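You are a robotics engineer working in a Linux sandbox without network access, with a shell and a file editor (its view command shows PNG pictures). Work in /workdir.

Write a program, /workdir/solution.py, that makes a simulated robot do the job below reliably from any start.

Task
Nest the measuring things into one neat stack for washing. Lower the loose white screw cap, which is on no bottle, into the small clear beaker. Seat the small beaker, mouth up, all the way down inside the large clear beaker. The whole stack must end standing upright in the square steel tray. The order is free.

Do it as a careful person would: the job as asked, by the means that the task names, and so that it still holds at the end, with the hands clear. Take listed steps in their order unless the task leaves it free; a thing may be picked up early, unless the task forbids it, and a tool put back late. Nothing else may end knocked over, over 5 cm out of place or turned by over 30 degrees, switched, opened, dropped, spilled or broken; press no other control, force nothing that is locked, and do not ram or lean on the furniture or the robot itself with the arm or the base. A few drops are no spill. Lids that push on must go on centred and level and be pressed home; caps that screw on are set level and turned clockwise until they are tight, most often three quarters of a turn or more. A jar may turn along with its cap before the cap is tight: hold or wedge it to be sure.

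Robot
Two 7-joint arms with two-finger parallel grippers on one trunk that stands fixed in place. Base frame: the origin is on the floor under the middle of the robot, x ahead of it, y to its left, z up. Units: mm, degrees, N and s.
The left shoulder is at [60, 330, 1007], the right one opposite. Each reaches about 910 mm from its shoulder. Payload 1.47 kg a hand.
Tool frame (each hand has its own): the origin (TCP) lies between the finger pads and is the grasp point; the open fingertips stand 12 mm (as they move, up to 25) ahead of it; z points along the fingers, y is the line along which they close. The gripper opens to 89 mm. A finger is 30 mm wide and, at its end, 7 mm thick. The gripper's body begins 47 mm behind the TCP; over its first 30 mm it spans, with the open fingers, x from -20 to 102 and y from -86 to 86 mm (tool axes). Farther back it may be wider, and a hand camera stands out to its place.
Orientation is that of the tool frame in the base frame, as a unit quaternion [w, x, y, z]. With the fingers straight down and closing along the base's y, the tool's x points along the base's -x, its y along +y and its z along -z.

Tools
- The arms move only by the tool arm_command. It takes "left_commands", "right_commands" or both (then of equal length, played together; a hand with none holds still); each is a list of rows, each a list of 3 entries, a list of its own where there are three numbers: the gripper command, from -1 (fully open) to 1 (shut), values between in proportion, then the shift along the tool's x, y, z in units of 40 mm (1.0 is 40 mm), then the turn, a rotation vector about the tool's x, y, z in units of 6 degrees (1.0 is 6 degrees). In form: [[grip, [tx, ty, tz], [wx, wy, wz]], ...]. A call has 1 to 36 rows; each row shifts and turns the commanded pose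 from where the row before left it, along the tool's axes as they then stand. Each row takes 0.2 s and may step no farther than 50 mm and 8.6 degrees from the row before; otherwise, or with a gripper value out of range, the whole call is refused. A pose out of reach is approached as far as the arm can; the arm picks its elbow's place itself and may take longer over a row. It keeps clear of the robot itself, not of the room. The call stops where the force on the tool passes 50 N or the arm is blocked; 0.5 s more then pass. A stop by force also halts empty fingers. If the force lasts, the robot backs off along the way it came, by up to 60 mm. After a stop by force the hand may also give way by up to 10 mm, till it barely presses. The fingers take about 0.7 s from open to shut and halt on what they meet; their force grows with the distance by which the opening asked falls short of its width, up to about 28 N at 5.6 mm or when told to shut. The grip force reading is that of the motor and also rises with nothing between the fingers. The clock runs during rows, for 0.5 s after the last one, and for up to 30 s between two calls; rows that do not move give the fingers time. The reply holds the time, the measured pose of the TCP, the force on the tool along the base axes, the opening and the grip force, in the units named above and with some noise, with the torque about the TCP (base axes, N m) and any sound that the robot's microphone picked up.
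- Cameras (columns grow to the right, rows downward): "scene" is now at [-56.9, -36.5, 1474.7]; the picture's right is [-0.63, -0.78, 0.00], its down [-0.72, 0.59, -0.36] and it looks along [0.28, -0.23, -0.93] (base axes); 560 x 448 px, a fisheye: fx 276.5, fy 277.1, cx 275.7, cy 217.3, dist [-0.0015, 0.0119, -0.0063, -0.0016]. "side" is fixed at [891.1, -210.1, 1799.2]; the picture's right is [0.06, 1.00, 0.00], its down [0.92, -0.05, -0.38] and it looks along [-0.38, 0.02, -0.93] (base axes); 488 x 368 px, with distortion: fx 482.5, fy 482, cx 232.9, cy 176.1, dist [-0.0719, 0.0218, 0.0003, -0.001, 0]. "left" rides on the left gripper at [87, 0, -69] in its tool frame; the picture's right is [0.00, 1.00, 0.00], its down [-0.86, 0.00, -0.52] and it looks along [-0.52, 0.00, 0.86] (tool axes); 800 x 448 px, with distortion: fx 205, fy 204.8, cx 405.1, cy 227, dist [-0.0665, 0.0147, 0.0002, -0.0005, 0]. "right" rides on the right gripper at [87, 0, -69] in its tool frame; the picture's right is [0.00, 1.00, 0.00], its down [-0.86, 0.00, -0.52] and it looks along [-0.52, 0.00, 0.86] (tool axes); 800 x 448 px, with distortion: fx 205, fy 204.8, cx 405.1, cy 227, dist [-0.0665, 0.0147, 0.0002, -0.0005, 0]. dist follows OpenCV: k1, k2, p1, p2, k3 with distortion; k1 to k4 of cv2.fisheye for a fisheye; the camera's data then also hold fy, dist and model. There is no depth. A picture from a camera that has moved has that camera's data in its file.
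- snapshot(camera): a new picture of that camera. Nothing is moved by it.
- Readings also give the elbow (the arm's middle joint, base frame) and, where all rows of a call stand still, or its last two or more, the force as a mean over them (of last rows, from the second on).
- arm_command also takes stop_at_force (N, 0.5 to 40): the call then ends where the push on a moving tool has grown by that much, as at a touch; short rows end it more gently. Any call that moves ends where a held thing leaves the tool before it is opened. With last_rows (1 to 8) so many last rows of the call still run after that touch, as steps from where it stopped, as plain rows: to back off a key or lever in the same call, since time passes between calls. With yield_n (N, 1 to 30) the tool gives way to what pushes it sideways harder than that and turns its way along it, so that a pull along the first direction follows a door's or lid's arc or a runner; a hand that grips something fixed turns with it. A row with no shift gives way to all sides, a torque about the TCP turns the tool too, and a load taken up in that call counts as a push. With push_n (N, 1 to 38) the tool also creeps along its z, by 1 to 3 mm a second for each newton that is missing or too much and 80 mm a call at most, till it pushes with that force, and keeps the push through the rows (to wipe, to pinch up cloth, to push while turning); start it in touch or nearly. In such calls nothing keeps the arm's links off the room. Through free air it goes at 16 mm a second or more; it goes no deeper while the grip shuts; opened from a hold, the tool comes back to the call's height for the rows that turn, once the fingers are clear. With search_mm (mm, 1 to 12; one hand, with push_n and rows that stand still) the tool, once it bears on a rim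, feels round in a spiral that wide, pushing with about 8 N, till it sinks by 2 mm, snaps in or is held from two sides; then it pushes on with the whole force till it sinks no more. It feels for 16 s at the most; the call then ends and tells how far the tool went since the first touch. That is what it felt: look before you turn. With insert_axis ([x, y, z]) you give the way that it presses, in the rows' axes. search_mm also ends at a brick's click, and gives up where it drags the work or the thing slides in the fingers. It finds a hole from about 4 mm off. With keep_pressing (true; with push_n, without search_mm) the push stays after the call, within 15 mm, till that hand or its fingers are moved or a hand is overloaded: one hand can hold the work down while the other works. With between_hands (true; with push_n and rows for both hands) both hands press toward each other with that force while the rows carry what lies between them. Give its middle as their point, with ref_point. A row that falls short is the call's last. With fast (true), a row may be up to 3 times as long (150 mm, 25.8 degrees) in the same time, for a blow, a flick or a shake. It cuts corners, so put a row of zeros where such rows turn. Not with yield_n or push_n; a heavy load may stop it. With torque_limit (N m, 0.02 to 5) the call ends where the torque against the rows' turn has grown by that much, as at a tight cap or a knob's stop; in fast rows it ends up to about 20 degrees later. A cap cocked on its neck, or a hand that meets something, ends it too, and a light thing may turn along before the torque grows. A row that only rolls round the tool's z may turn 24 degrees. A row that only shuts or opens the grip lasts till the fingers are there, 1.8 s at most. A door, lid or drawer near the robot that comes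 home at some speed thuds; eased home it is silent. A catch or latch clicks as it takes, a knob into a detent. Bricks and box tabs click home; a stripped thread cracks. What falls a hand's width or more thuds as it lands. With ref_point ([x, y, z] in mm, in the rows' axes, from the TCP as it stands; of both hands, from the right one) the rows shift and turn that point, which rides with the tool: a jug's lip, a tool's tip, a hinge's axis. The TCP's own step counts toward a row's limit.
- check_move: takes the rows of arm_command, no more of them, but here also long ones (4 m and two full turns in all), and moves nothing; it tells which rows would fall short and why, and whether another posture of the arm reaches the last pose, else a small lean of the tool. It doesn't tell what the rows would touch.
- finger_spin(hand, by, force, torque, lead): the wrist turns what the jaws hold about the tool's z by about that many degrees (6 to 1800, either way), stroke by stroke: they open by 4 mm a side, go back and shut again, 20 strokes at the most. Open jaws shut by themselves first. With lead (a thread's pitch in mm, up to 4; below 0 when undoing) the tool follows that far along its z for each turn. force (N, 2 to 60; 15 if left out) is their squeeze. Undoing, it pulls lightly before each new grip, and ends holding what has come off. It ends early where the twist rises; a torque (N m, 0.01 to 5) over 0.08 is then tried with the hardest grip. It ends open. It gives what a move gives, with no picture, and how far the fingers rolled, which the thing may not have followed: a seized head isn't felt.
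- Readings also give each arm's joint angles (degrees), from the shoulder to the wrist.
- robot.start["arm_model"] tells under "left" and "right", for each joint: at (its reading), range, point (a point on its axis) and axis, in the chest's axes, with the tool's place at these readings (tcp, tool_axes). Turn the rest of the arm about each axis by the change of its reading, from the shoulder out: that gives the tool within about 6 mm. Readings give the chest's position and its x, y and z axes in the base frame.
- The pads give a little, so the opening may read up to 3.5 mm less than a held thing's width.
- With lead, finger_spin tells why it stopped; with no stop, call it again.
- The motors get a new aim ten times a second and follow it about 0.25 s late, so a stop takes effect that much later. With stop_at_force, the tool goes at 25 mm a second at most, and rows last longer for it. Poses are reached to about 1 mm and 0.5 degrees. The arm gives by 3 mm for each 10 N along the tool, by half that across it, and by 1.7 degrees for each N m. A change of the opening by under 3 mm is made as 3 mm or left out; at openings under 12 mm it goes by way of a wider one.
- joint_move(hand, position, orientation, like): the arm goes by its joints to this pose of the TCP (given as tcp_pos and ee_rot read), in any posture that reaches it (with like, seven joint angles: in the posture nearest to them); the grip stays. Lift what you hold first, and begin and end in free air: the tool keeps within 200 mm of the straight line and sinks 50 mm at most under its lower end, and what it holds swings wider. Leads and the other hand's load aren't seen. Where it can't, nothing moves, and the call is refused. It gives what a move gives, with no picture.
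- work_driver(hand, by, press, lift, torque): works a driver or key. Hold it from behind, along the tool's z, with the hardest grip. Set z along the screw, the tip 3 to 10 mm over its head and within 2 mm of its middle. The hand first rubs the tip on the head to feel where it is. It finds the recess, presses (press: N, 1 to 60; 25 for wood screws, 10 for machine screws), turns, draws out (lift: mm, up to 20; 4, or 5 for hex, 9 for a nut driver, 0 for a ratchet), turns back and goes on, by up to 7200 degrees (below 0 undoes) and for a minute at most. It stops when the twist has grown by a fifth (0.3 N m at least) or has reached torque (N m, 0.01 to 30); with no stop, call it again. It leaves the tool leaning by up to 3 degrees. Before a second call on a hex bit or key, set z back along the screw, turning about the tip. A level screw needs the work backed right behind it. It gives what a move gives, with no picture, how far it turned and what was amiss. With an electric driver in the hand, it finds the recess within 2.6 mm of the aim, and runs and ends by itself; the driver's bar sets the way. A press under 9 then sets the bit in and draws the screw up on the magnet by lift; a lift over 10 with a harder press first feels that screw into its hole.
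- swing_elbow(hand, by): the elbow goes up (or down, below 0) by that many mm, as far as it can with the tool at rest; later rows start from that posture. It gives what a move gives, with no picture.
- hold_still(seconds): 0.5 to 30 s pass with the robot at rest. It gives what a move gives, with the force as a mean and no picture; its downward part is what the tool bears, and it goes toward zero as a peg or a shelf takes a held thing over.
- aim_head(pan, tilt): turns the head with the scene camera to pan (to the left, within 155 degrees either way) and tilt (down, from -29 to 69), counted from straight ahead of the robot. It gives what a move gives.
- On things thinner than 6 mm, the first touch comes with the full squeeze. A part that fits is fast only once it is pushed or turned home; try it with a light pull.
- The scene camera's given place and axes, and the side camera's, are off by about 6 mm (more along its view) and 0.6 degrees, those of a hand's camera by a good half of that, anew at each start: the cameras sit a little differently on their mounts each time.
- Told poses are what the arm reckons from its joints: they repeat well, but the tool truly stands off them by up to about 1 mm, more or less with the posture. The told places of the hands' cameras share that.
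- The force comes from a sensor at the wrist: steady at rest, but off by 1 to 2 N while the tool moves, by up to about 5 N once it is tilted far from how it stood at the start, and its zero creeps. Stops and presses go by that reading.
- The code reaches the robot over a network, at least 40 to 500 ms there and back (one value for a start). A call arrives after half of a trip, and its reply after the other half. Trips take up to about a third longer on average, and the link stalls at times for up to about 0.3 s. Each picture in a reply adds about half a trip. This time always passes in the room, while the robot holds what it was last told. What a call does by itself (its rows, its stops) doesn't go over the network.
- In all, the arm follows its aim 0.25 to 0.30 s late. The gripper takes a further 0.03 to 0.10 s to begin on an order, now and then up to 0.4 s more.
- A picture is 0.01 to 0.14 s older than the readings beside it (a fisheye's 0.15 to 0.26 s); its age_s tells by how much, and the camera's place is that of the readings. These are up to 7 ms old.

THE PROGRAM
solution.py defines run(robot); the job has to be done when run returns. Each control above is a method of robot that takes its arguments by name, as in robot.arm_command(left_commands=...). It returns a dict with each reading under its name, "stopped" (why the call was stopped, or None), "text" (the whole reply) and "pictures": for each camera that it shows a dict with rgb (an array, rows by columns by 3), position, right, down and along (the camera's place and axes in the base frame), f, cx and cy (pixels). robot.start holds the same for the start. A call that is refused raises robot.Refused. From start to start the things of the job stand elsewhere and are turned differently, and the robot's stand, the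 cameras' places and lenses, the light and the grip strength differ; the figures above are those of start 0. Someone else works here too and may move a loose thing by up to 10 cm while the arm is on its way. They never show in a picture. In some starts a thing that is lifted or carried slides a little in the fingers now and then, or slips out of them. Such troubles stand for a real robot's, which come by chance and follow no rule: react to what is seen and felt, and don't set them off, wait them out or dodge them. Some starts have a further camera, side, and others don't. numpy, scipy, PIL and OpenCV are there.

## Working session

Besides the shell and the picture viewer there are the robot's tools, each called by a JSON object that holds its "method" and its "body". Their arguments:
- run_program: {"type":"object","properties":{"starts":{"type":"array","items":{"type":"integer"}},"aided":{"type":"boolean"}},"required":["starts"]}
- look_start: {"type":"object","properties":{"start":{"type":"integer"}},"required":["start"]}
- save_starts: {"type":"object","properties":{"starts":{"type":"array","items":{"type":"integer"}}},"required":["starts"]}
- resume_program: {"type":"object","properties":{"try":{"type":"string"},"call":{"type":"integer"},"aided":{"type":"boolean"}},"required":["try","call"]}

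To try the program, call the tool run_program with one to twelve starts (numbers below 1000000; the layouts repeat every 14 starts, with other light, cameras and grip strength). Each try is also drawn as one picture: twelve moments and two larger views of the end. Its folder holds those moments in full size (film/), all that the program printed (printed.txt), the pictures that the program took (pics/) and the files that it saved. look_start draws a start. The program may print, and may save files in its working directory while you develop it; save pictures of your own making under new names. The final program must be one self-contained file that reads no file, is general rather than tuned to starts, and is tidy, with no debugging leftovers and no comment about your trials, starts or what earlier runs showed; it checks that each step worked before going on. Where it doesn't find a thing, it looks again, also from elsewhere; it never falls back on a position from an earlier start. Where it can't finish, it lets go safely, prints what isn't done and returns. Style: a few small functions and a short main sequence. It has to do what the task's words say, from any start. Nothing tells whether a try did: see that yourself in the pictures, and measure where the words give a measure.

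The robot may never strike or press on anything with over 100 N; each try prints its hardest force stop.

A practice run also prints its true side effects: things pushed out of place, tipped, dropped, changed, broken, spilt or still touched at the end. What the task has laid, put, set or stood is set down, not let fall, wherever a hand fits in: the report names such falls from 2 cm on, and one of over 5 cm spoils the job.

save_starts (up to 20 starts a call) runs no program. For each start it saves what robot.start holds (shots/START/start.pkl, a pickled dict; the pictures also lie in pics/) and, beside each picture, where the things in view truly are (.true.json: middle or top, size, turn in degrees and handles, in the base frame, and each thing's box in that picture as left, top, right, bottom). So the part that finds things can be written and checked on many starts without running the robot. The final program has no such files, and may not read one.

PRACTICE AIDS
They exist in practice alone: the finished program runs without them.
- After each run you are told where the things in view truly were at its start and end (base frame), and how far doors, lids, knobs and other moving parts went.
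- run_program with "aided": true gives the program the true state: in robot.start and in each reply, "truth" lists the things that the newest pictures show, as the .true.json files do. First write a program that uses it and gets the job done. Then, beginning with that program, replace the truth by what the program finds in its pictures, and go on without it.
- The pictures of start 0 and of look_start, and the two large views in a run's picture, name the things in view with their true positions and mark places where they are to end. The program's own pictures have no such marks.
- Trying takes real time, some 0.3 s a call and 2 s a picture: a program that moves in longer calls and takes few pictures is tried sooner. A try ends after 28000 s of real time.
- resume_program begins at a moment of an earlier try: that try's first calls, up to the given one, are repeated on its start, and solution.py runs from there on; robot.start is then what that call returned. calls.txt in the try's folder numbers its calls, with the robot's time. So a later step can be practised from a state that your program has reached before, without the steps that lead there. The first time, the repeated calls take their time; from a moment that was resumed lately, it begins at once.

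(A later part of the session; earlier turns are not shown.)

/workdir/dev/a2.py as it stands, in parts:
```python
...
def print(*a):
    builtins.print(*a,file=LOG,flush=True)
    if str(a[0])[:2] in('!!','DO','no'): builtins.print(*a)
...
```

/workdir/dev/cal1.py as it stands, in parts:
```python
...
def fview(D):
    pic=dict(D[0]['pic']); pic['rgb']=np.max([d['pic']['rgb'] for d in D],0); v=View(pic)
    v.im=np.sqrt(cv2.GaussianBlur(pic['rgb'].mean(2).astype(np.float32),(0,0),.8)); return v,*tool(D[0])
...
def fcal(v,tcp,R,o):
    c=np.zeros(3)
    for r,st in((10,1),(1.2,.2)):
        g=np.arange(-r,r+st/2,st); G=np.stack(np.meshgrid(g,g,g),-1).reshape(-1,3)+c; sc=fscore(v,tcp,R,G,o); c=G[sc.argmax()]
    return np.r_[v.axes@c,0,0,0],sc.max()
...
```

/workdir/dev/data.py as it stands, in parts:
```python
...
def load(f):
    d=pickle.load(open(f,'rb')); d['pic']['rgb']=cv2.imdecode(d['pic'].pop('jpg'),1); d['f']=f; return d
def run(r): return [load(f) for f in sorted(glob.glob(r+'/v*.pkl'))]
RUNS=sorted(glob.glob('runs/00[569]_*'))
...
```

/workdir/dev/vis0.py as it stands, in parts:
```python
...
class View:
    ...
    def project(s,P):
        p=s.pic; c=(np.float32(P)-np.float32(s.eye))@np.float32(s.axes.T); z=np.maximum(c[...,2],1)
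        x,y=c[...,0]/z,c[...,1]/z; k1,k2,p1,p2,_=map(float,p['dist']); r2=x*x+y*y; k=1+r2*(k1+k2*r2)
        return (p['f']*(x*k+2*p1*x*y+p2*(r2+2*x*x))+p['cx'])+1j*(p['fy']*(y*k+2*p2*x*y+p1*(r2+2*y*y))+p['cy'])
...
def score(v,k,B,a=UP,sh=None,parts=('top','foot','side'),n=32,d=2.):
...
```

```bash
cd /workdir && cat dev/vis0.py dev/cal1.py dev/data.py dev/tile.py
```

```text
import numpy as np, cv2
from scipy.optimize import minimize, least_squares
from scipy.spatial.transform import Rotation as Rot
UP=np.array([0,0,1.])
class View:
    def __init__(s,pic,cal=np.zeros(6),sig=0.8):
        s.pic=pic; s.set(cal)
        g=pic['rgb'].astype(np.float32)@np.float32([0.1,0.4,0.5])
        s.im=np.log(cv2.GaussianBlur(g,(0,0),sig)+10)
        s.free=np.ones(g.shape,np.float32); s.free[375:]=0
        s.free[265:][cv2.dilate(np.uint8(cv2.GaussianBlur(g,(0,0),1)<32),np.ones((7,7)))[265:]>0]=0
    def set(s,cal):
        p=s.pic; A=np.array([p['right'],p['down'],p['along']])
        s.eye=p['position']+cal[:3]@A; s.axes=Rot.from_rotvec(cal[3:],degrees=True).as_matrix()@A
    def project(s,P):
        p=s.pic; c=(np.float32(P)-np.float32(s.eye))@np.float32(s.axes.T); z=np.maximum(c[...,2],1)
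        x,y=c[...,0]/z,c[...,1]/z; k1,k2,p1,p2,_=map(float,p['dist']); r2=x*x+y*y; k=1+r2*(k1+k2*r2)
        return (p['f']*(x*k+2*p1*x*y+p2*(r2+2*x*x))+p['cx'])+1j*(p['fy']*(y*k+2*p2*x*y+p1*(r2+2*y*y))+p['cy'])
    def at(s,im,uv):
        return cv2.remap(im,np.float32(uv.real),np.float32(uv.imag),cv2.INTER_LINEAR)
    def across(s,P,T,d):
        uv=s.project(P); n=(s.project(P+T*0.5)-uv)*1j; n/=abs(n)+1e-9
        return uv,n
def frustum(v,B,a,r0,r1,h,n=32):
    B=np.atleast_2d(B); e=v.eye-B; he=e@a; e=e-he[:,None]*a; D=np.linalg.norm(e,axis=1)+1e-6; e/=D[:,None]; g=np.cross(a,e)
    ratio=(r0+(r1-r0)*he/h)/D
    th=(np.arange(n)+.5)*2*np.pi/n
    rad=np.cos(th)[:,None]*e[:,None]+np.sin(th)[:,None]*g[:,None]; tan=np.cross(a,rad)
    out={}
    out['top']=(B[:,None]+h*a+r1*rad,tan,B+h*a,np.ones((len(B),n)))
    out['foot']=(B[:,None]+r0*rad,tan,B,np.cos(th)>ratio[:,None])
    c=np.clip(ratio,-1,1)[:,None]; sn=np.sqrt(1-c*c); t=np.tile(np.linspace(.1,.9,n//4),2)[:,None]; sg=np.repeat([1,-1],n//4)[:,None]
    rad=(c*e)[:,None]+sg*(sn*g)[:,None]
    out['side']=(B[:,None]+t*h*a+(r0+(r1-r0)*t)*rad,a+(r1-r0)/h*rad,B+h/2*a,np.repeat(abs(c)<.9,n//2,1))
    return out
def profile(v,part,ds):
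    P,T,C,m=part; uv,n=v.across(P,T,0)
    n=n*np.sign(((uv-v.project(C)[:,None])*n.conj()).real)
    return [v.at(v.im,uv+n*d) for d in ds],v.at(v.free,uv)>.99,m
SH={'small':(20.2,21.2,56),'large':(34.2,35.2,88.2),'cap':(13.5,13.5,18)}
def score(v,k,B,a=UP,sh=None,parts=('top','foot','side'),n=32,d=2.):
    F=frustum(v,B,a,*(sh or SH[k]),n); tot=0; cnt=0; al=0
    for name in parts:
        (i,m,o),free,mask=profile(v,F[name],(-d,0,d))
        if k=='cap': r=np.tanh((i-o)/.4); w=free*mask
        elif name=='top': r=np.tanh((m-(i+o)/2)/.04); w=free*1.
        else: r=np.tanh((i-o)/.15); w=free*(mask if name=='side' else 1.)
        tot=tot+(r*w).sum(1); cnt=cnt+w.sum(1); al+=w.shape[1]
    return tot/np.maximum(cnt,al*.4),cnt/al
def grid(c,r,st):
    g=np.arange(-r,r+st/2,st); X,Y=np.meshgrid(g,g); return np.c_[X.ravel(),Y.ravel(),0*X.ravel()]+c
def fit(v,k,c,r=10,**kw):
    for rr,st in((r,1),(1.5,.25)):
        G=grid(c,rr,st); sc,vis=score(v,k,G,**kw); i=sc.argmax(); c=G[i]
    return c,sc[i],vis[i]
import sys; sys.path.insert(0,'dev')
from data import *; from vis0 import *
from cal0 import sightings
def segs(o):
    return [((-12,44.4+o[0],12),(12,44.4+o[0],12)),((-15,44.4+o[1],-18),(-15,44.4+o[1],9)),((15,51.4+o[2],9),(15,51.4+o[2],-3)),((15,47,12+o[3]),(15,50,12+o[3]))]
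def tool(d):
    q=d['rep'][d['hand']+'_ee_rot']; return np.array(d['rep'][d['hand']+'_tcp_pos']),Rot.from_quat(q[1:]+q[:1]).as_matrix()
def fview(D):
    pic=dict(D[0]['pic']); pic['rgb']=np.max([d['pic']['rgb'] for d in D],0); v=View(pic)
    v.im=np.sqrt(cv2.GaussianBlur(pic['rgb'].mean(2).astype(np.float32),(0,0),.8)); return v,*tool(D[0])
def fscore(v,tcp,R,G,o,which=range(4)):
    P=[];T=[];S=[]
    for j,(a,b) in enumerate(segs(o)):
        if j not in which: continue
        for sg in(1,-1):
            a1,b1=np.array(a)*[1,sg,1],np.array(b)*[1,sg,1]
            for t in np.linspace(0,1,8): P.append(a1+(b1-a1)*t); T.append((b1-a1)/np.linalg.norm(b1-a1)); S.append((0,sg*48,0))
    P=np.array(P)@R.T+tcp-G[:,None]; uv,n=v.across(P,np.array(T)@R.T,0)
    n=n*np.sign(((uv-v.project(np.array(S)@R.T+tcp-G[:,None]))*n.conj()).real)
    return (v.at(v.im,uv+1.5*n)-v.at(v.im,uv-1.5*n)).mean(1)
def fcal(v,tcp,R,o):
    c=np.zeros(3)
    for r,st in((10,1),(1.2,.2)):
        g=np.arange(-r,r+st/2,st); G=np.stack(np.meshgrid(g,g,g),-1).reshape(-1,3)+c; sc=fscore(v,tcp,R,G,o); c=G[sc.argmax()]
    return np.r_[v.axes@c,0,0,0],sc.max()
if __name__=='__main__':
    CAL=pickle.load(open('dev/cal.pkl','rb')); F={}; DS={}
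    for r,h in CAL:
        D=run(r); DS[r,h]=[x for x in sightings(D) if x[0]==h]; F[r,h]=fview([d for d in D if d['tag']=='survey' and d['hand']==h][:3])
    o=np.zeros(4)
    for j in range(4):
        b=[]
        for key,(v,tcp,R) in F.items():
            v.set(CAL[key]); xs=np.arange(-3,3,.1); b.append(xs[np.argmax([fscore(v,tcp,R,np.zeros((1,3)),np.eye(4)[j]*x,[j])[0] for x in xs])]); v.set(np.zeros(6))
        o[j]=np.median(b); print(j,np.round(b,1),o[j])
    E=[]
    for key,(v,tcp,R) in F.items():
        cal,sc=fcal(v,tcp,R,o); e=[]
        for h,w,k,B in DS[key]:
            w.set(cal); c,s,vis=fit(w,k,B,8); d=c-B; f=w.axes[2]*[1,1,0]; f/=np.linalg.norm(f)
            if s>.3: e.append([d@f,d@w.axes[0],np.linalg.norm(B-w.eye)])
        e=np.array(e); E+=list(e); print(key[0][5:],key[1],np.round(cal[:3],1),np.round(CAL[key][:3],1),round(sc,1),'err mean',np.round(e[:,:2].mean(0),1),'max',np.round(abs(e[:,:2]).max(0),1))
    E=np.array(E)
    for lo,hi in((0,200),(200,260),(260,340)):
        e=E[(E[:,2]>lo)&(E[:,2]<hi),:2]; print(lo,hi,len(e),e.mean(0).round(2),e.std(0).round(2),abs(e).max(0).round(1))
import pickle,glob,cv2,numpy as np
def load(f):
    d=pickle.load(open(f,'rb')); d['pic']['rgb']=cv2.imdecode(d['pic'].pop('jpg'),1); d['f']=f; return d
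def run(r): return [load(f) for f in sorted(glob.glob(r+'/v*.pkl'))]
RUNS=sorted(glob.glob('runs/00[569]_*'))
def proj(p,P):
    A=np.array([p['right'],p['down'],p['along']]); c=(np.array(P,float)-p['position'])@A.T
    return cv2.projectPoints(c.reshape(-1,1,3),np.zeros(3),np.zeros(3),np.array([[p['f'],0,p['cx']],[0,p['fy'],p['cy']],[0,0,1]]),np.array(p['dist'],float))[0].reshape(-1,2)
import sys,cv2,numpy as np
cols=int(sys.argv[1]); ims=[cv2.imread(f) for f in sys.argv[2:]]
h=max(i.shape[0] for i in ims); w=max(i.shape[1] for i in ims)
ims=[cv2.copyMakeBorder(i,0,h-i.shape[0],0,w-i.shape[1],0) for i in ims]
while len(ims)%cols: ims.append(ims[0]*0)
cv2.imwrite('/tmp/m.png',np.vstack([np.hstack(ims[i:i+cols]) for i in range(0,len(ims),cols)]))
```

View /workdir/start0/pics/000_scene.png

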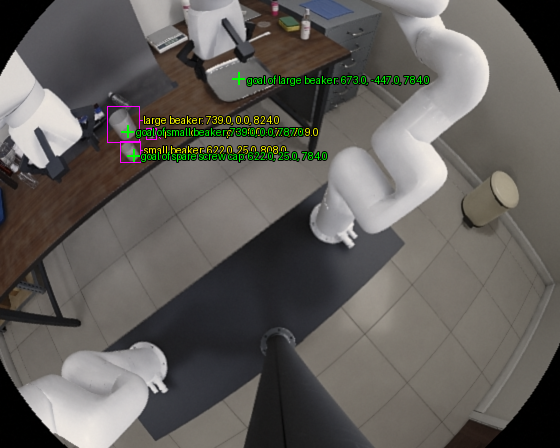

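```bash
cd /workdir && cat > /tmp/a.py <<'E'
import sys; sys.path.insert(0,'dev')
from data import *
D=run('runs/009_start3')
print([(d['tag'],d['hand']) for d in D])
ims=[d['pic']['rgb'][...,::-1] for d in D if d['tag']=='survey']
cv2.imwrite('/tmp/m.png',np.vstack([np.hstack(ims[i:i+2]) for i in range(0,6,2)]))
E
python /tmp/a.py
```

```text
[('survey', 'right'), ('survey', 'right'), ('survey', 'right'), ('survey', 'left'), ('survey', 'left'), ('survey', 'left'), ('over cap', 'left'), ('near cap', 'left'), ('lifted cap', 'left'), ('staged cap', 'left'), ('raised cap', 'left'), ('arrived cap', 'left'), ('down cap', 'left'), ('after cap', 'left'), ('over small', 'left'), ('near small', 'left'), ('lifted small', 'left'), ('staged small', 'left'), ('raised small', 'left'), ('arrived small', 'left'), ('down small', 'left'), ('after small', 'left'), ('over large', 'right'), ('near large', 'right'), ('lifted large', 'right'), ('staged large', 'right'), ('raised large', 'right'), ('arrived large', 'right'), ('down large', 'right'), ('after large', 'right')]
```

View /tmp/m.png

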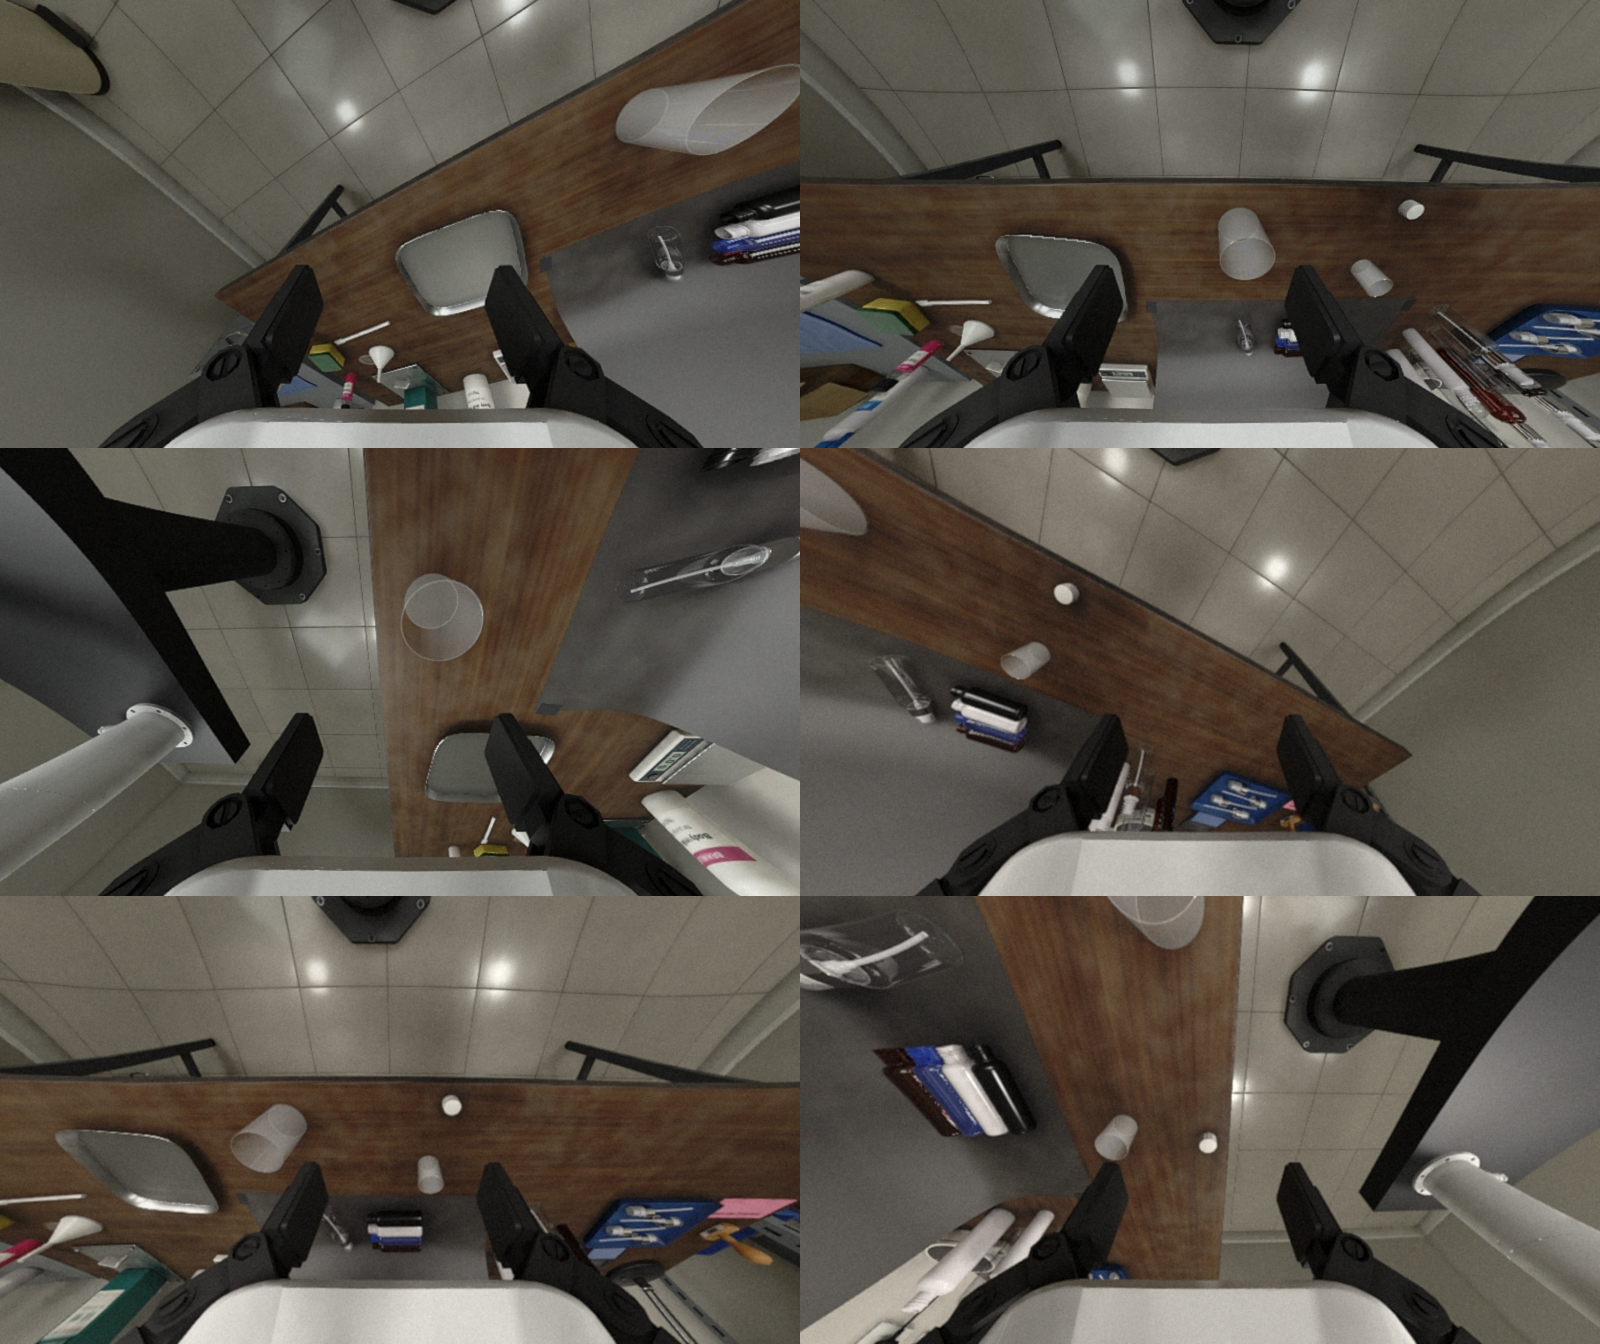

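```bash
cd /workdir && cat > dev/mos.py <<'E'
import sys; sys.path.insert(0,'dev')
from data import *; from vis0 import *
from cal1 import fview,fcal
import os
O=np.array([.8,.55,.85,-1.2])
def survey(r):
    D=[d for d in run(r) if d['tag']=='survey']; V=[]
    for h in('right','left'):
        d=[x for x in D if x['hand']==h][:3]
        f='/tmp/cal_%s_%s.npy'%(r[5:],h)
        if not os.path.exists(f): np.save(f,fcal(*fview(d),O)[0])
        V+=[View(x['pic'],np.load(f)) for x in d]
    return V,D[-1]['T']
X,Y=np.meshgrid(np.arange(400,950,2.),np.arange(-750,750,2.),indexing='ij'); G=np.dstack([X,Y,X*0+780])
if __name__=='__main__':
    out=[]
    for r in RUNS[:14]:
        V,T=survey(r); best=np.zeros(X.shape)-1; col=np.zeros(X.shape+(3,),np.uint8)
        for v in V:
            uv=v.project(G); rgb=cv2.GaussianBlur(v.pic['rgb'],(0,0),1.); c=v.at(rgb,uv); f=v.at(v.free,uv)>.99
            c1=c.astype(float)+5; s=(c1[...,0]-c1[...,2])/(c1[...,0]+c1[...,2])*f-~f; m=s>best; best[m]=s[m]; col[m]=c[m]
        out.append(np.hstack([col[...,::-1],cv2.applyColorMap(np.uint8(np.clip(best*400,0,255)),cv2.COLORMAP_JET)]))
    cv2.imwrite('/tmp/m.png',np.vstack(out[:6])); cv2.imwrite('/tmp/m2.png',np.vstack(out[6:12]))
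E
time python dev/mos.py
```

```text
real	0m8.079s
user	0m7.649s
sys	0m0.621s
```

View /tmp/m.png

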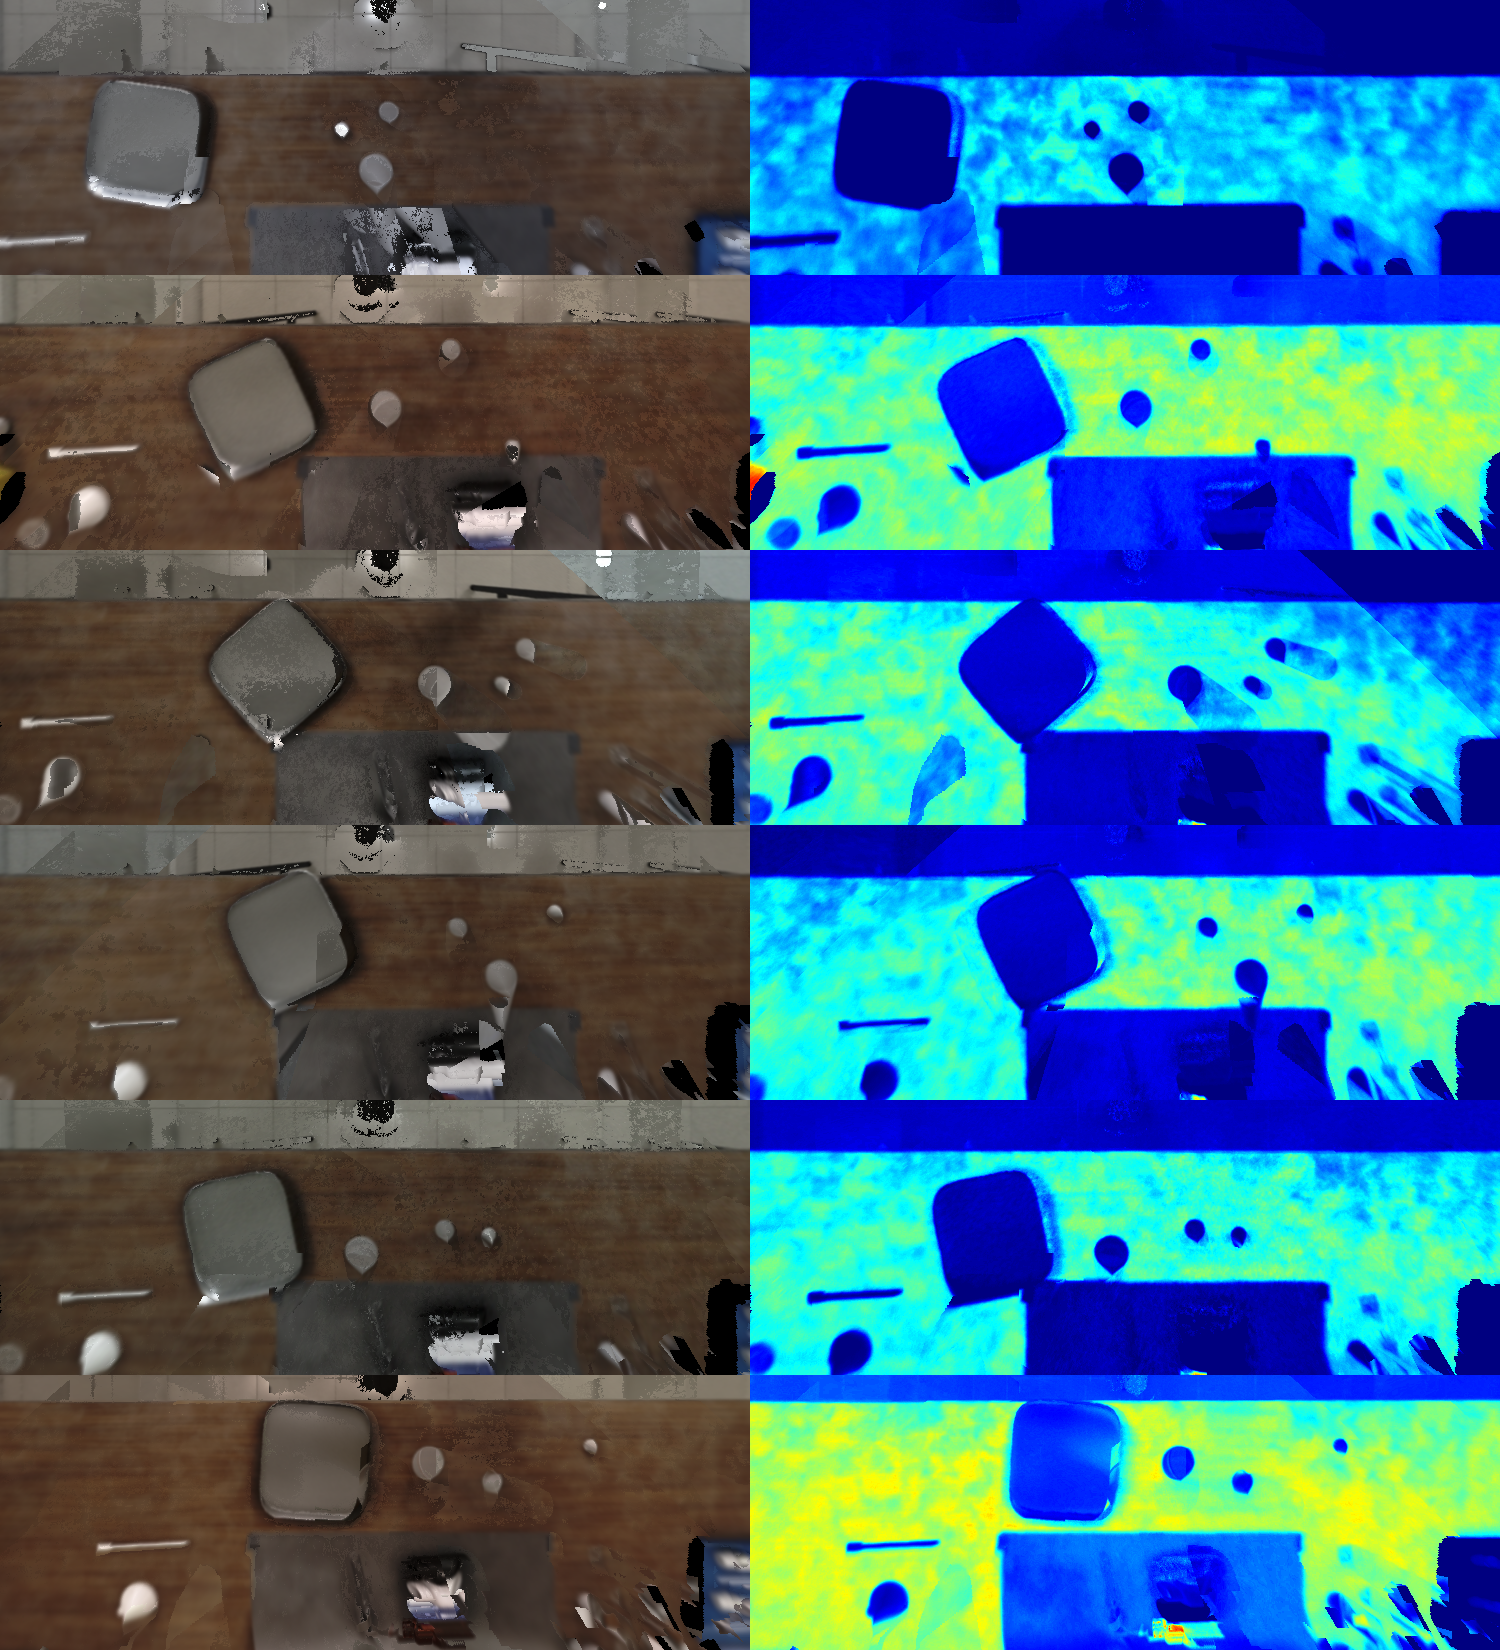

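```bash
cd /workdir && for r in runs/00[569]_*; do f=$r/log.txt; [ -f $f ] || f=$r/printed.txt; echo "$r: $(grep -E ' rel |LOST|MOVED' $f | sed -E 's/ +/ /g; s/ rel //; s/tilt 0(\.0)?$//' | tr '\n' ';' | cut -c1-420)"; done | tail -8; ls runs/009_start3 | tr '\n' ' '; cat runs/009_start3/calls.txt | head -5 | cut -c1-200
```

```text
runs/006_start7: cap [ -0.7 0.5 -36.5] ;cap [ -1.7 -0.3 -37.3] ;cap [ -1. -0.2 -37.2] ;cap [ -1.2 0.1 -37.1] ;large [ 1.3 -0.8 -73.7] ;large [ 0.7 -1.5 -75.4] tilt 1;large [ 1. -0.8 -75. ] ;small [-11.5 -10. -69.7] tilt 1;small [ -2.7 -15.5 -69.7] tilt 2;small [ -2.2 -16. -69.3] tilt 1;large [ -0.1 0.3 -76.5] ;large [ 0.1 -0.4 -76.1] ;large [ 0.2 0.2 -76.2] ;
runs/006_start8: cap [ 185.1 -78.5 -156.1] tilt 111;!! LOST cap;
runs/006_start9: cap [ -0.6 -2.7 -34.5] ;cap [ -1.7 -0.8 -35.2] ;cap [ -2.1 -1. -35.8] ;cap [ -1.9 -0.7 -35.4] ;small [ 3.5 -15.6 -71.9] tilt 2;small [ 9.5 -13.2 -78.2] tilt 1;small [ 9.5 -13. -77.1] ;large [ 0.1 -1.1 -75.2] tilt 1;large [ -1.3 -1.5 -74.4] tilt 1;large [ -0.6 -1.7 -74.8] ;
runs/009_start3: cap [ -1. -0.3 -36.5] tilt 1;cap [ -0.7 -0.6 -36.1] tilt 1;cap [ -0.4 0. -36.1] ;cap [ 0. 0.1 -36.6] ;cap [ -0.2 -0.2 -36.6] tilt 1;small [ 7.5 -11.6 -62.9] tilt 4;small [ 8.9 -12.7 -61.8] tilt 3;small [ 8.8 -12.5 -62.6] tilt 3;small [ 10.5 -12.3 -67.1] tilt 2;small [ 10.4 -11.4 -67.4] tilt 2;large [ 0.2 0. -77.1] tilt 1;large [ -0.3 0.2 -77.6] ;large [ -0.5 0. -77.4] tilt 1;large [ -0.5 -0.2 -78.5] ;large [ 0. -0.1 
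runs/009_start4: !! MOVED late cap;cap [ -0.3 0.1 -36.4] ;cap [ 0.5 -0.2 -36.2] ;cap [ 0.4 -0.3 -36. ] ;cap [ 0.1 -0.4 -37.1] ;cap [ -0.3 -0.5 -36.9] ;small [ 11.8 -9.3 -62.7] tilt 2;small [ 12.2 -9.8 -62.3] tilt 2;small [ 12.8 -9.6 -61.4] tilt 2;small [ 10.3 -11.7 -62.5] tilt 2;small [ 10. -11.4 -62.5] tilt 2;large [ 0.4 -0.2 -75.5] ;large [ -0.2 -0.1 -75.7] ;large [ 1.1 -0.3 -75.5] ;large [ 0. -0.9 -76.3] ;large [ 0.3 -0.7 -76.1] ;
runs/009_start6: cap [ 1. -0.8 -36.9] ;cap [ 1. -0.9 -38.1] ;cap [ 0.8 -0.5 -37.9] ;cap [ 0.2 -0.4 -38.1] ;cap [ 0.7 -0.4 -37.8] ;large [ -1.1 1. -75. ] tilt 1;large [ -1.8 2.3 -75.7] ;large [ -1.8 1.3 -75.7] ;large [ -0.9 -0.1 -75.7] ;large [ -0.6 0.1 -75.5] ;small [ 10.1 -13.3 -63.4] tilt 2;small [ 6.7 -15.9 -62.7] tilt 1;small [ 7.2 -15.9 -62.8] tilt 2;small [ 4.9 -16. -62.7] tilt 2;small [ 4.3 -15.9 -62.6] tilt 2;large [ 0.6 0.4 
runs/009_start8: !! MOVED late cap;cap [ 0.3 0.6 -37.5] ;cap [ 4.5 10.4 -48.7] ;!! LOST cap staged;cap [ -0.3 0. -34.8] ;cap [ 0.3 0. -35.9] ;cap [ 0.5 0.4 -35.7] ;cap [ -0.3 0. -36.5] ;cap [ 0.8 0.2 -35.4] ;small [ 10.6 -11.7 -62.6] tilt 2;small [ 9.5 -12.6 -62.2] tilt 2;small [ 9.3 -12.7 -61.8] tilt 2;small [ 7.4 -13.5 -62.8] tilt 2;small [ 7.6 -13.9 -62.4] tilt 2;large [ 0.6 1. -75.8] ;large [ 0.2 1.4 -75.8] ;large [ 1. 0.7 -76.7]
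runs/009_start9: cap [ -0.5 -1.3 -34.8] tilt 1;cap [ -0.9 -0.3 -35.7] tilt 1;cap [ -1. -1. -35.4] tilt 1;cap [ -0.9 -1.5 -35.4] tilt 1;cap [ -0.8 -1.1 -35.2] tilt 1;small [ 3.5 -15.2 -62.4] tilt 2;small [ 7. -13.7 -62.7] tilt 2;small [ 6.7 -14.6 -62.3] tilt 2;small [ 8.6 -12.6 -66.7] tilt 2;small [ 8.6 -12.5 -66.2] tilt 2;large [ 0.2 0. -75.5] ;large [ -1. -2.3 -76.6] tilt 1;large [ -0.2 -1.6 -75.7] tilt 1;large [ -0.9 -1.4 -75.3] ti
calls.txt film film.png log.txt pics printed.txt solution.py v001.pkl v002.pkl v003.pkl v004.pkl v005.pkl v006.pkl v007.pkl v008.pkl v009.pkl v010.pkl v011.pkl v012.pkl v013.pkl v014.pkl v015.pkl v016.pkl v017.pkl v018.pkl v019.pkl v020.pkl v021.pkl v022.pkl v023.pkl v024.pkl v025.pkl v026.pkl v027.pkl v028.pkl v029.pkl v030.pkl 1 1.9 s joint_move
2 4.1 s joint_move
3 5.3 s arm_command
4 5.4 s snapshot
5 7.5 s arm_command
```

```bash
cd /workdir && cat > /tmp/a.py <<'E'
import sys; sys.path.insert(0,'dev')
from data import *
D=run(sys.argv[1]); ims=[]
for d in D:
    if d['tag'].split()[0] in('near','staged','raised','after'):
        im=d['pic']['rgb'][...,::-1][20:400,170:640].copy(); cv2.putText(im,d['tag'],(5,20),0,.6,(0,255,255),1); ims.append(im)
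cv2.imwrite('/tmp/m.png',np.vstack([np.hstack(ims[i:i+4]) for i in range(0,12,4)]))
E
python /tmp/a.py runs/009_start3
```

```text
(no output)
```

View /tmp/m.png

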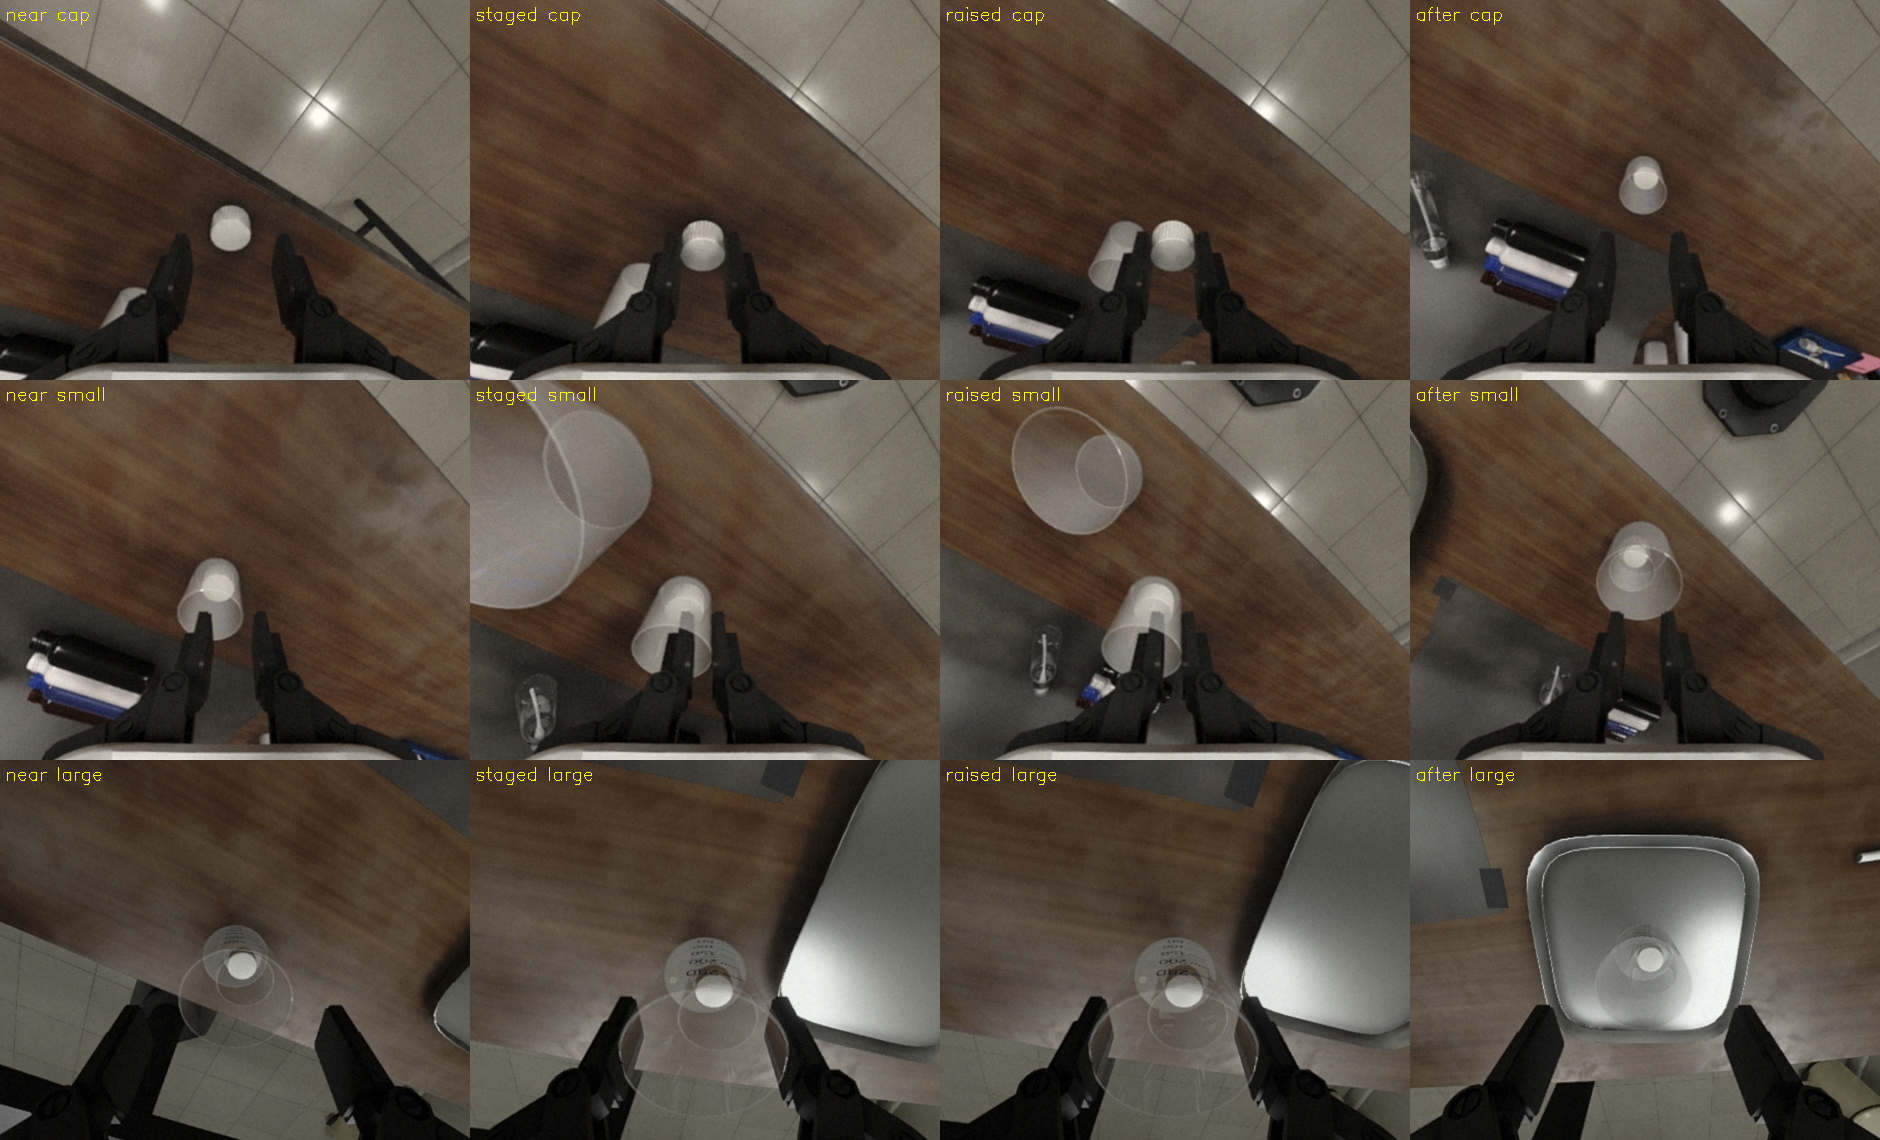

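```bash
cd /workdir
cat > dev/s1.py <<'E'
import sys,time; sys.path.insert(0,'dev')
from mos import *
def woodmap(V,G):
    best=np.zeros(G.shape[:2])-1
    for v in V:
        rgb=cv2.GaussianBlur(v.pic['rgb'],(0,0),1.).astype(np.float32)+5; rgb/=np.median(rgb[425:445,330:470],(0,1))
        red=(rgb[...,0]-rgb[...,2])/(rgb[...,0]+rgb[...,2]); uv=v.project(G)
        best=np.maximum(best,np.where(v.at(v.free,uv)>.99,v.at(red,uv),-1))
    return best
def multi(V,k,P,**kw):
    tot=0;cnt=0
    for v in V:
        r=[score(v,k,P[i:i+8000],n=16,**kw) for i in range(0,len(P),8000)]; s,vis=np.concatenate(r,1)
        w=(vis>.25)*vis*(250/np.linalg.norm(P-v.eye,axis=1))**2; tot=tot+s*w; cnt=cnt+w
    return tot/(cnt+.15)
if __name__=='__main__':
  for r in RUNS:
    V,T=survey(r); t=time.time(); red=woodmap(V,G); wood=red>.13
    front=X[(wood.mean(1)>.3).argmax(),0]; line='%s front %d wood %.2f/%.2f other %.2f'%(r[5:],front,*np.percentile(red[wood],[5,50]),np.percentile(red[(X<front-10)|((X>front+330)&(abs(Y-100)<200))],97))
    P=G[~wood&(X>front)&(X<front+400)&(abs(Y)<650)&((X+Y)%4==0)]
    for k in('cap','small','large'):
        s=multi(V,k,P); d=np.linalg.norm(P[:,:2]-T[k]['xy'],axis=1); i=np.where(d<8,s,-1).argmax(); j=np.where(d>25,s,-1).argmax()
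        line+=' | %s %.2f e%.0f vs %.2f %s'%(k,s[i],d[i],s[j],P[j,:2].astype(int))
    print(line,len(P),round(time.time()-t,1))
E
python dev/s1.py
```

```text
005_start0 front 552 wood 0.17/0.23 other 0.07 | cap 0.84 e1 vs 0.42 [948 412] | small 0.73 e1 vs 0.37 [ 780 -556] | large 0.53 e1 vs 0.30 [ 788 -556] 19400 2.2
005_start1 front 498 wood 0.20/0.29 other 0.09 | cap 0.63 e4 vs 0.47 [884 508] | small 0.67 e1 vs 0.36 [896 172] | large 0.53 e3 vs 0.35 [ 858 -574] 17970 1.9
006_start10 front 502 wood 0.18/0.25 other 0.07 | cap 0.83 e1 vs 0.43 [894 462] | small 0.72 e1 vs 0.34 [900 456] | large 0.70 e1 vs 0.34 [ 860 -628] 18222 2.0
006_start11 front 500 wood 0.20/0.28 other 0.07 | cap 0.82 e1 vs 0.45 [892 460] | small 0.63 e1 vs 0.36 [898 458] | large 0.56 e1 vs 0.35 [ 896 -488] 17021 1.9
006_start12 front 502 wood 0.19/0.26 other 0.07 | cap 0.84 e1 vs 0.40 [890 458] | small 0.66 e2 vs 0.33 [900 120] | large 0.60 e2 vs 0.34 [ 892 -552] 18475 2.2
006_start13 front 450 wood 0.21/0.32 other 0.22 | cap 0.76 e3 vs 0.46 [842 410] | small 0.62 e3 vs 0.35 [828 104] | large 0.68 e1 vs 0.37 [ 848 -476] 16908 1.9
006_start2 front 498 wood 0.21/0.29 other 0.08 | cap 0.74 e4 vs 0.42 [884 456] | small 0.65 e1 vs 0.34 [884 188] | large 0.53 e0 vs 0.36 [ 890 -522] 17834 2.0
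006_start3 front 550 wood 0.22/0.29 other 0.09 | cap 0.86 e1 vs 0.43 [706 174] | small 0.72 e2 vs 0.34 [ 864 -492] | large 0.72 e2 vs 0.31 [ 866 -502] 18843 2.3
006_start4 front 502 wood 0.18/0.25 other 0.07 | cap 0.85 e1 vs 0.38 [898 414] | small 0.65 e2 vs 0.34 [900 404] | large 0.63 e1 vs 0.38 [ 900 -520] 18483 2.2
006_start5 front 500 wood 0.20/0.29 other 0.08 | cap 0.79 e2 vs 0.46 [890 458] | small 0.64 e2 vs 0.42 [896 456] | large 0.67 e1 vs 0.35 [ 890 -542] 17119 2.0
006_start6 front 498 wood 0.21/0.29 other 0.09 | cap 0.78 e2 vs 0.42 [582 242] | small 0.71 e1 vs 0.35 [888  96] | large 0.53 e2 vs 0.33 [ 888 -608] 17969 1.8
006_start7 front 498 wood 0.20/0.29 other 0.09 | cap 0.82 e3 vs 0.40 [ 734 -394] | small 0.70 e1 vs 0.38 [894 142] | large 0.62 e1 vs 0.30 [894  86] 17577 1.8
006_start8 front 548 wood 0.21/0.29 other 0.09 | cap 0.77 e1 vs 0.42 [628 300] | small 0.67 e1 vs 0.32 [640 144] | large 0.70 e0 vs 0.27 [ 946 -474] 16639 1.8
006_start9 front 500 wood 0.21/0.28 other 0.08 | cap 0.80 e1 vs 0.44 [890 462] | small 0.55 e4 vs 0.35 [730 194] | large 0.63 e2 vs 0.30 [ 898 -582] 16713 1.8
009_start3 front 550 wood 0.22/0.29 other 0.09 | cap 0.87 e1 vs 0.43 [706 174] | small 0.71 e2 vs 0.35 [ 862 -498] | large 0.66 e2 vs 0.31 [ 864 -512] 18817 2.0
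009_start4 front 502 wood 0.18/0.25 other 0.06 | cap 0.85 e1 vs 0.41 [900 416] | small 0.66 e2 vs 0.32 [890 142] | large 0.62 e1 vs 0.38 [ 900 -520] 18827 2.0
009_start6 front 498 wood 0.21/0.29 other 0.09 | cap 0.79 e4 vs 0.42 [582 242] | small 0.71 e1 vs 0.34 [894 406] | large 0.54 e2 vs 0.36 [ 890 -602] 17884 2.0
009_start8 front 548 wood 0.21/0.29 other 0.08 | cap 0.77 e1 vs 0.42 [628 300] | small 0.65 e1 vs 0.33 [640 144] | large 0.71 e0 vs 0.29 [ 940 -464] 16553 1.9
009_start9 front 500 wood 0.21/0.28 other 0.08 | cap 0.80 e3 vs 0.43 [896 464] | small 0.53 e4 vs 0.33 [898 458] | large 0.62 e2 vs 0.31 [ 898 -578] 16659 2.0
```

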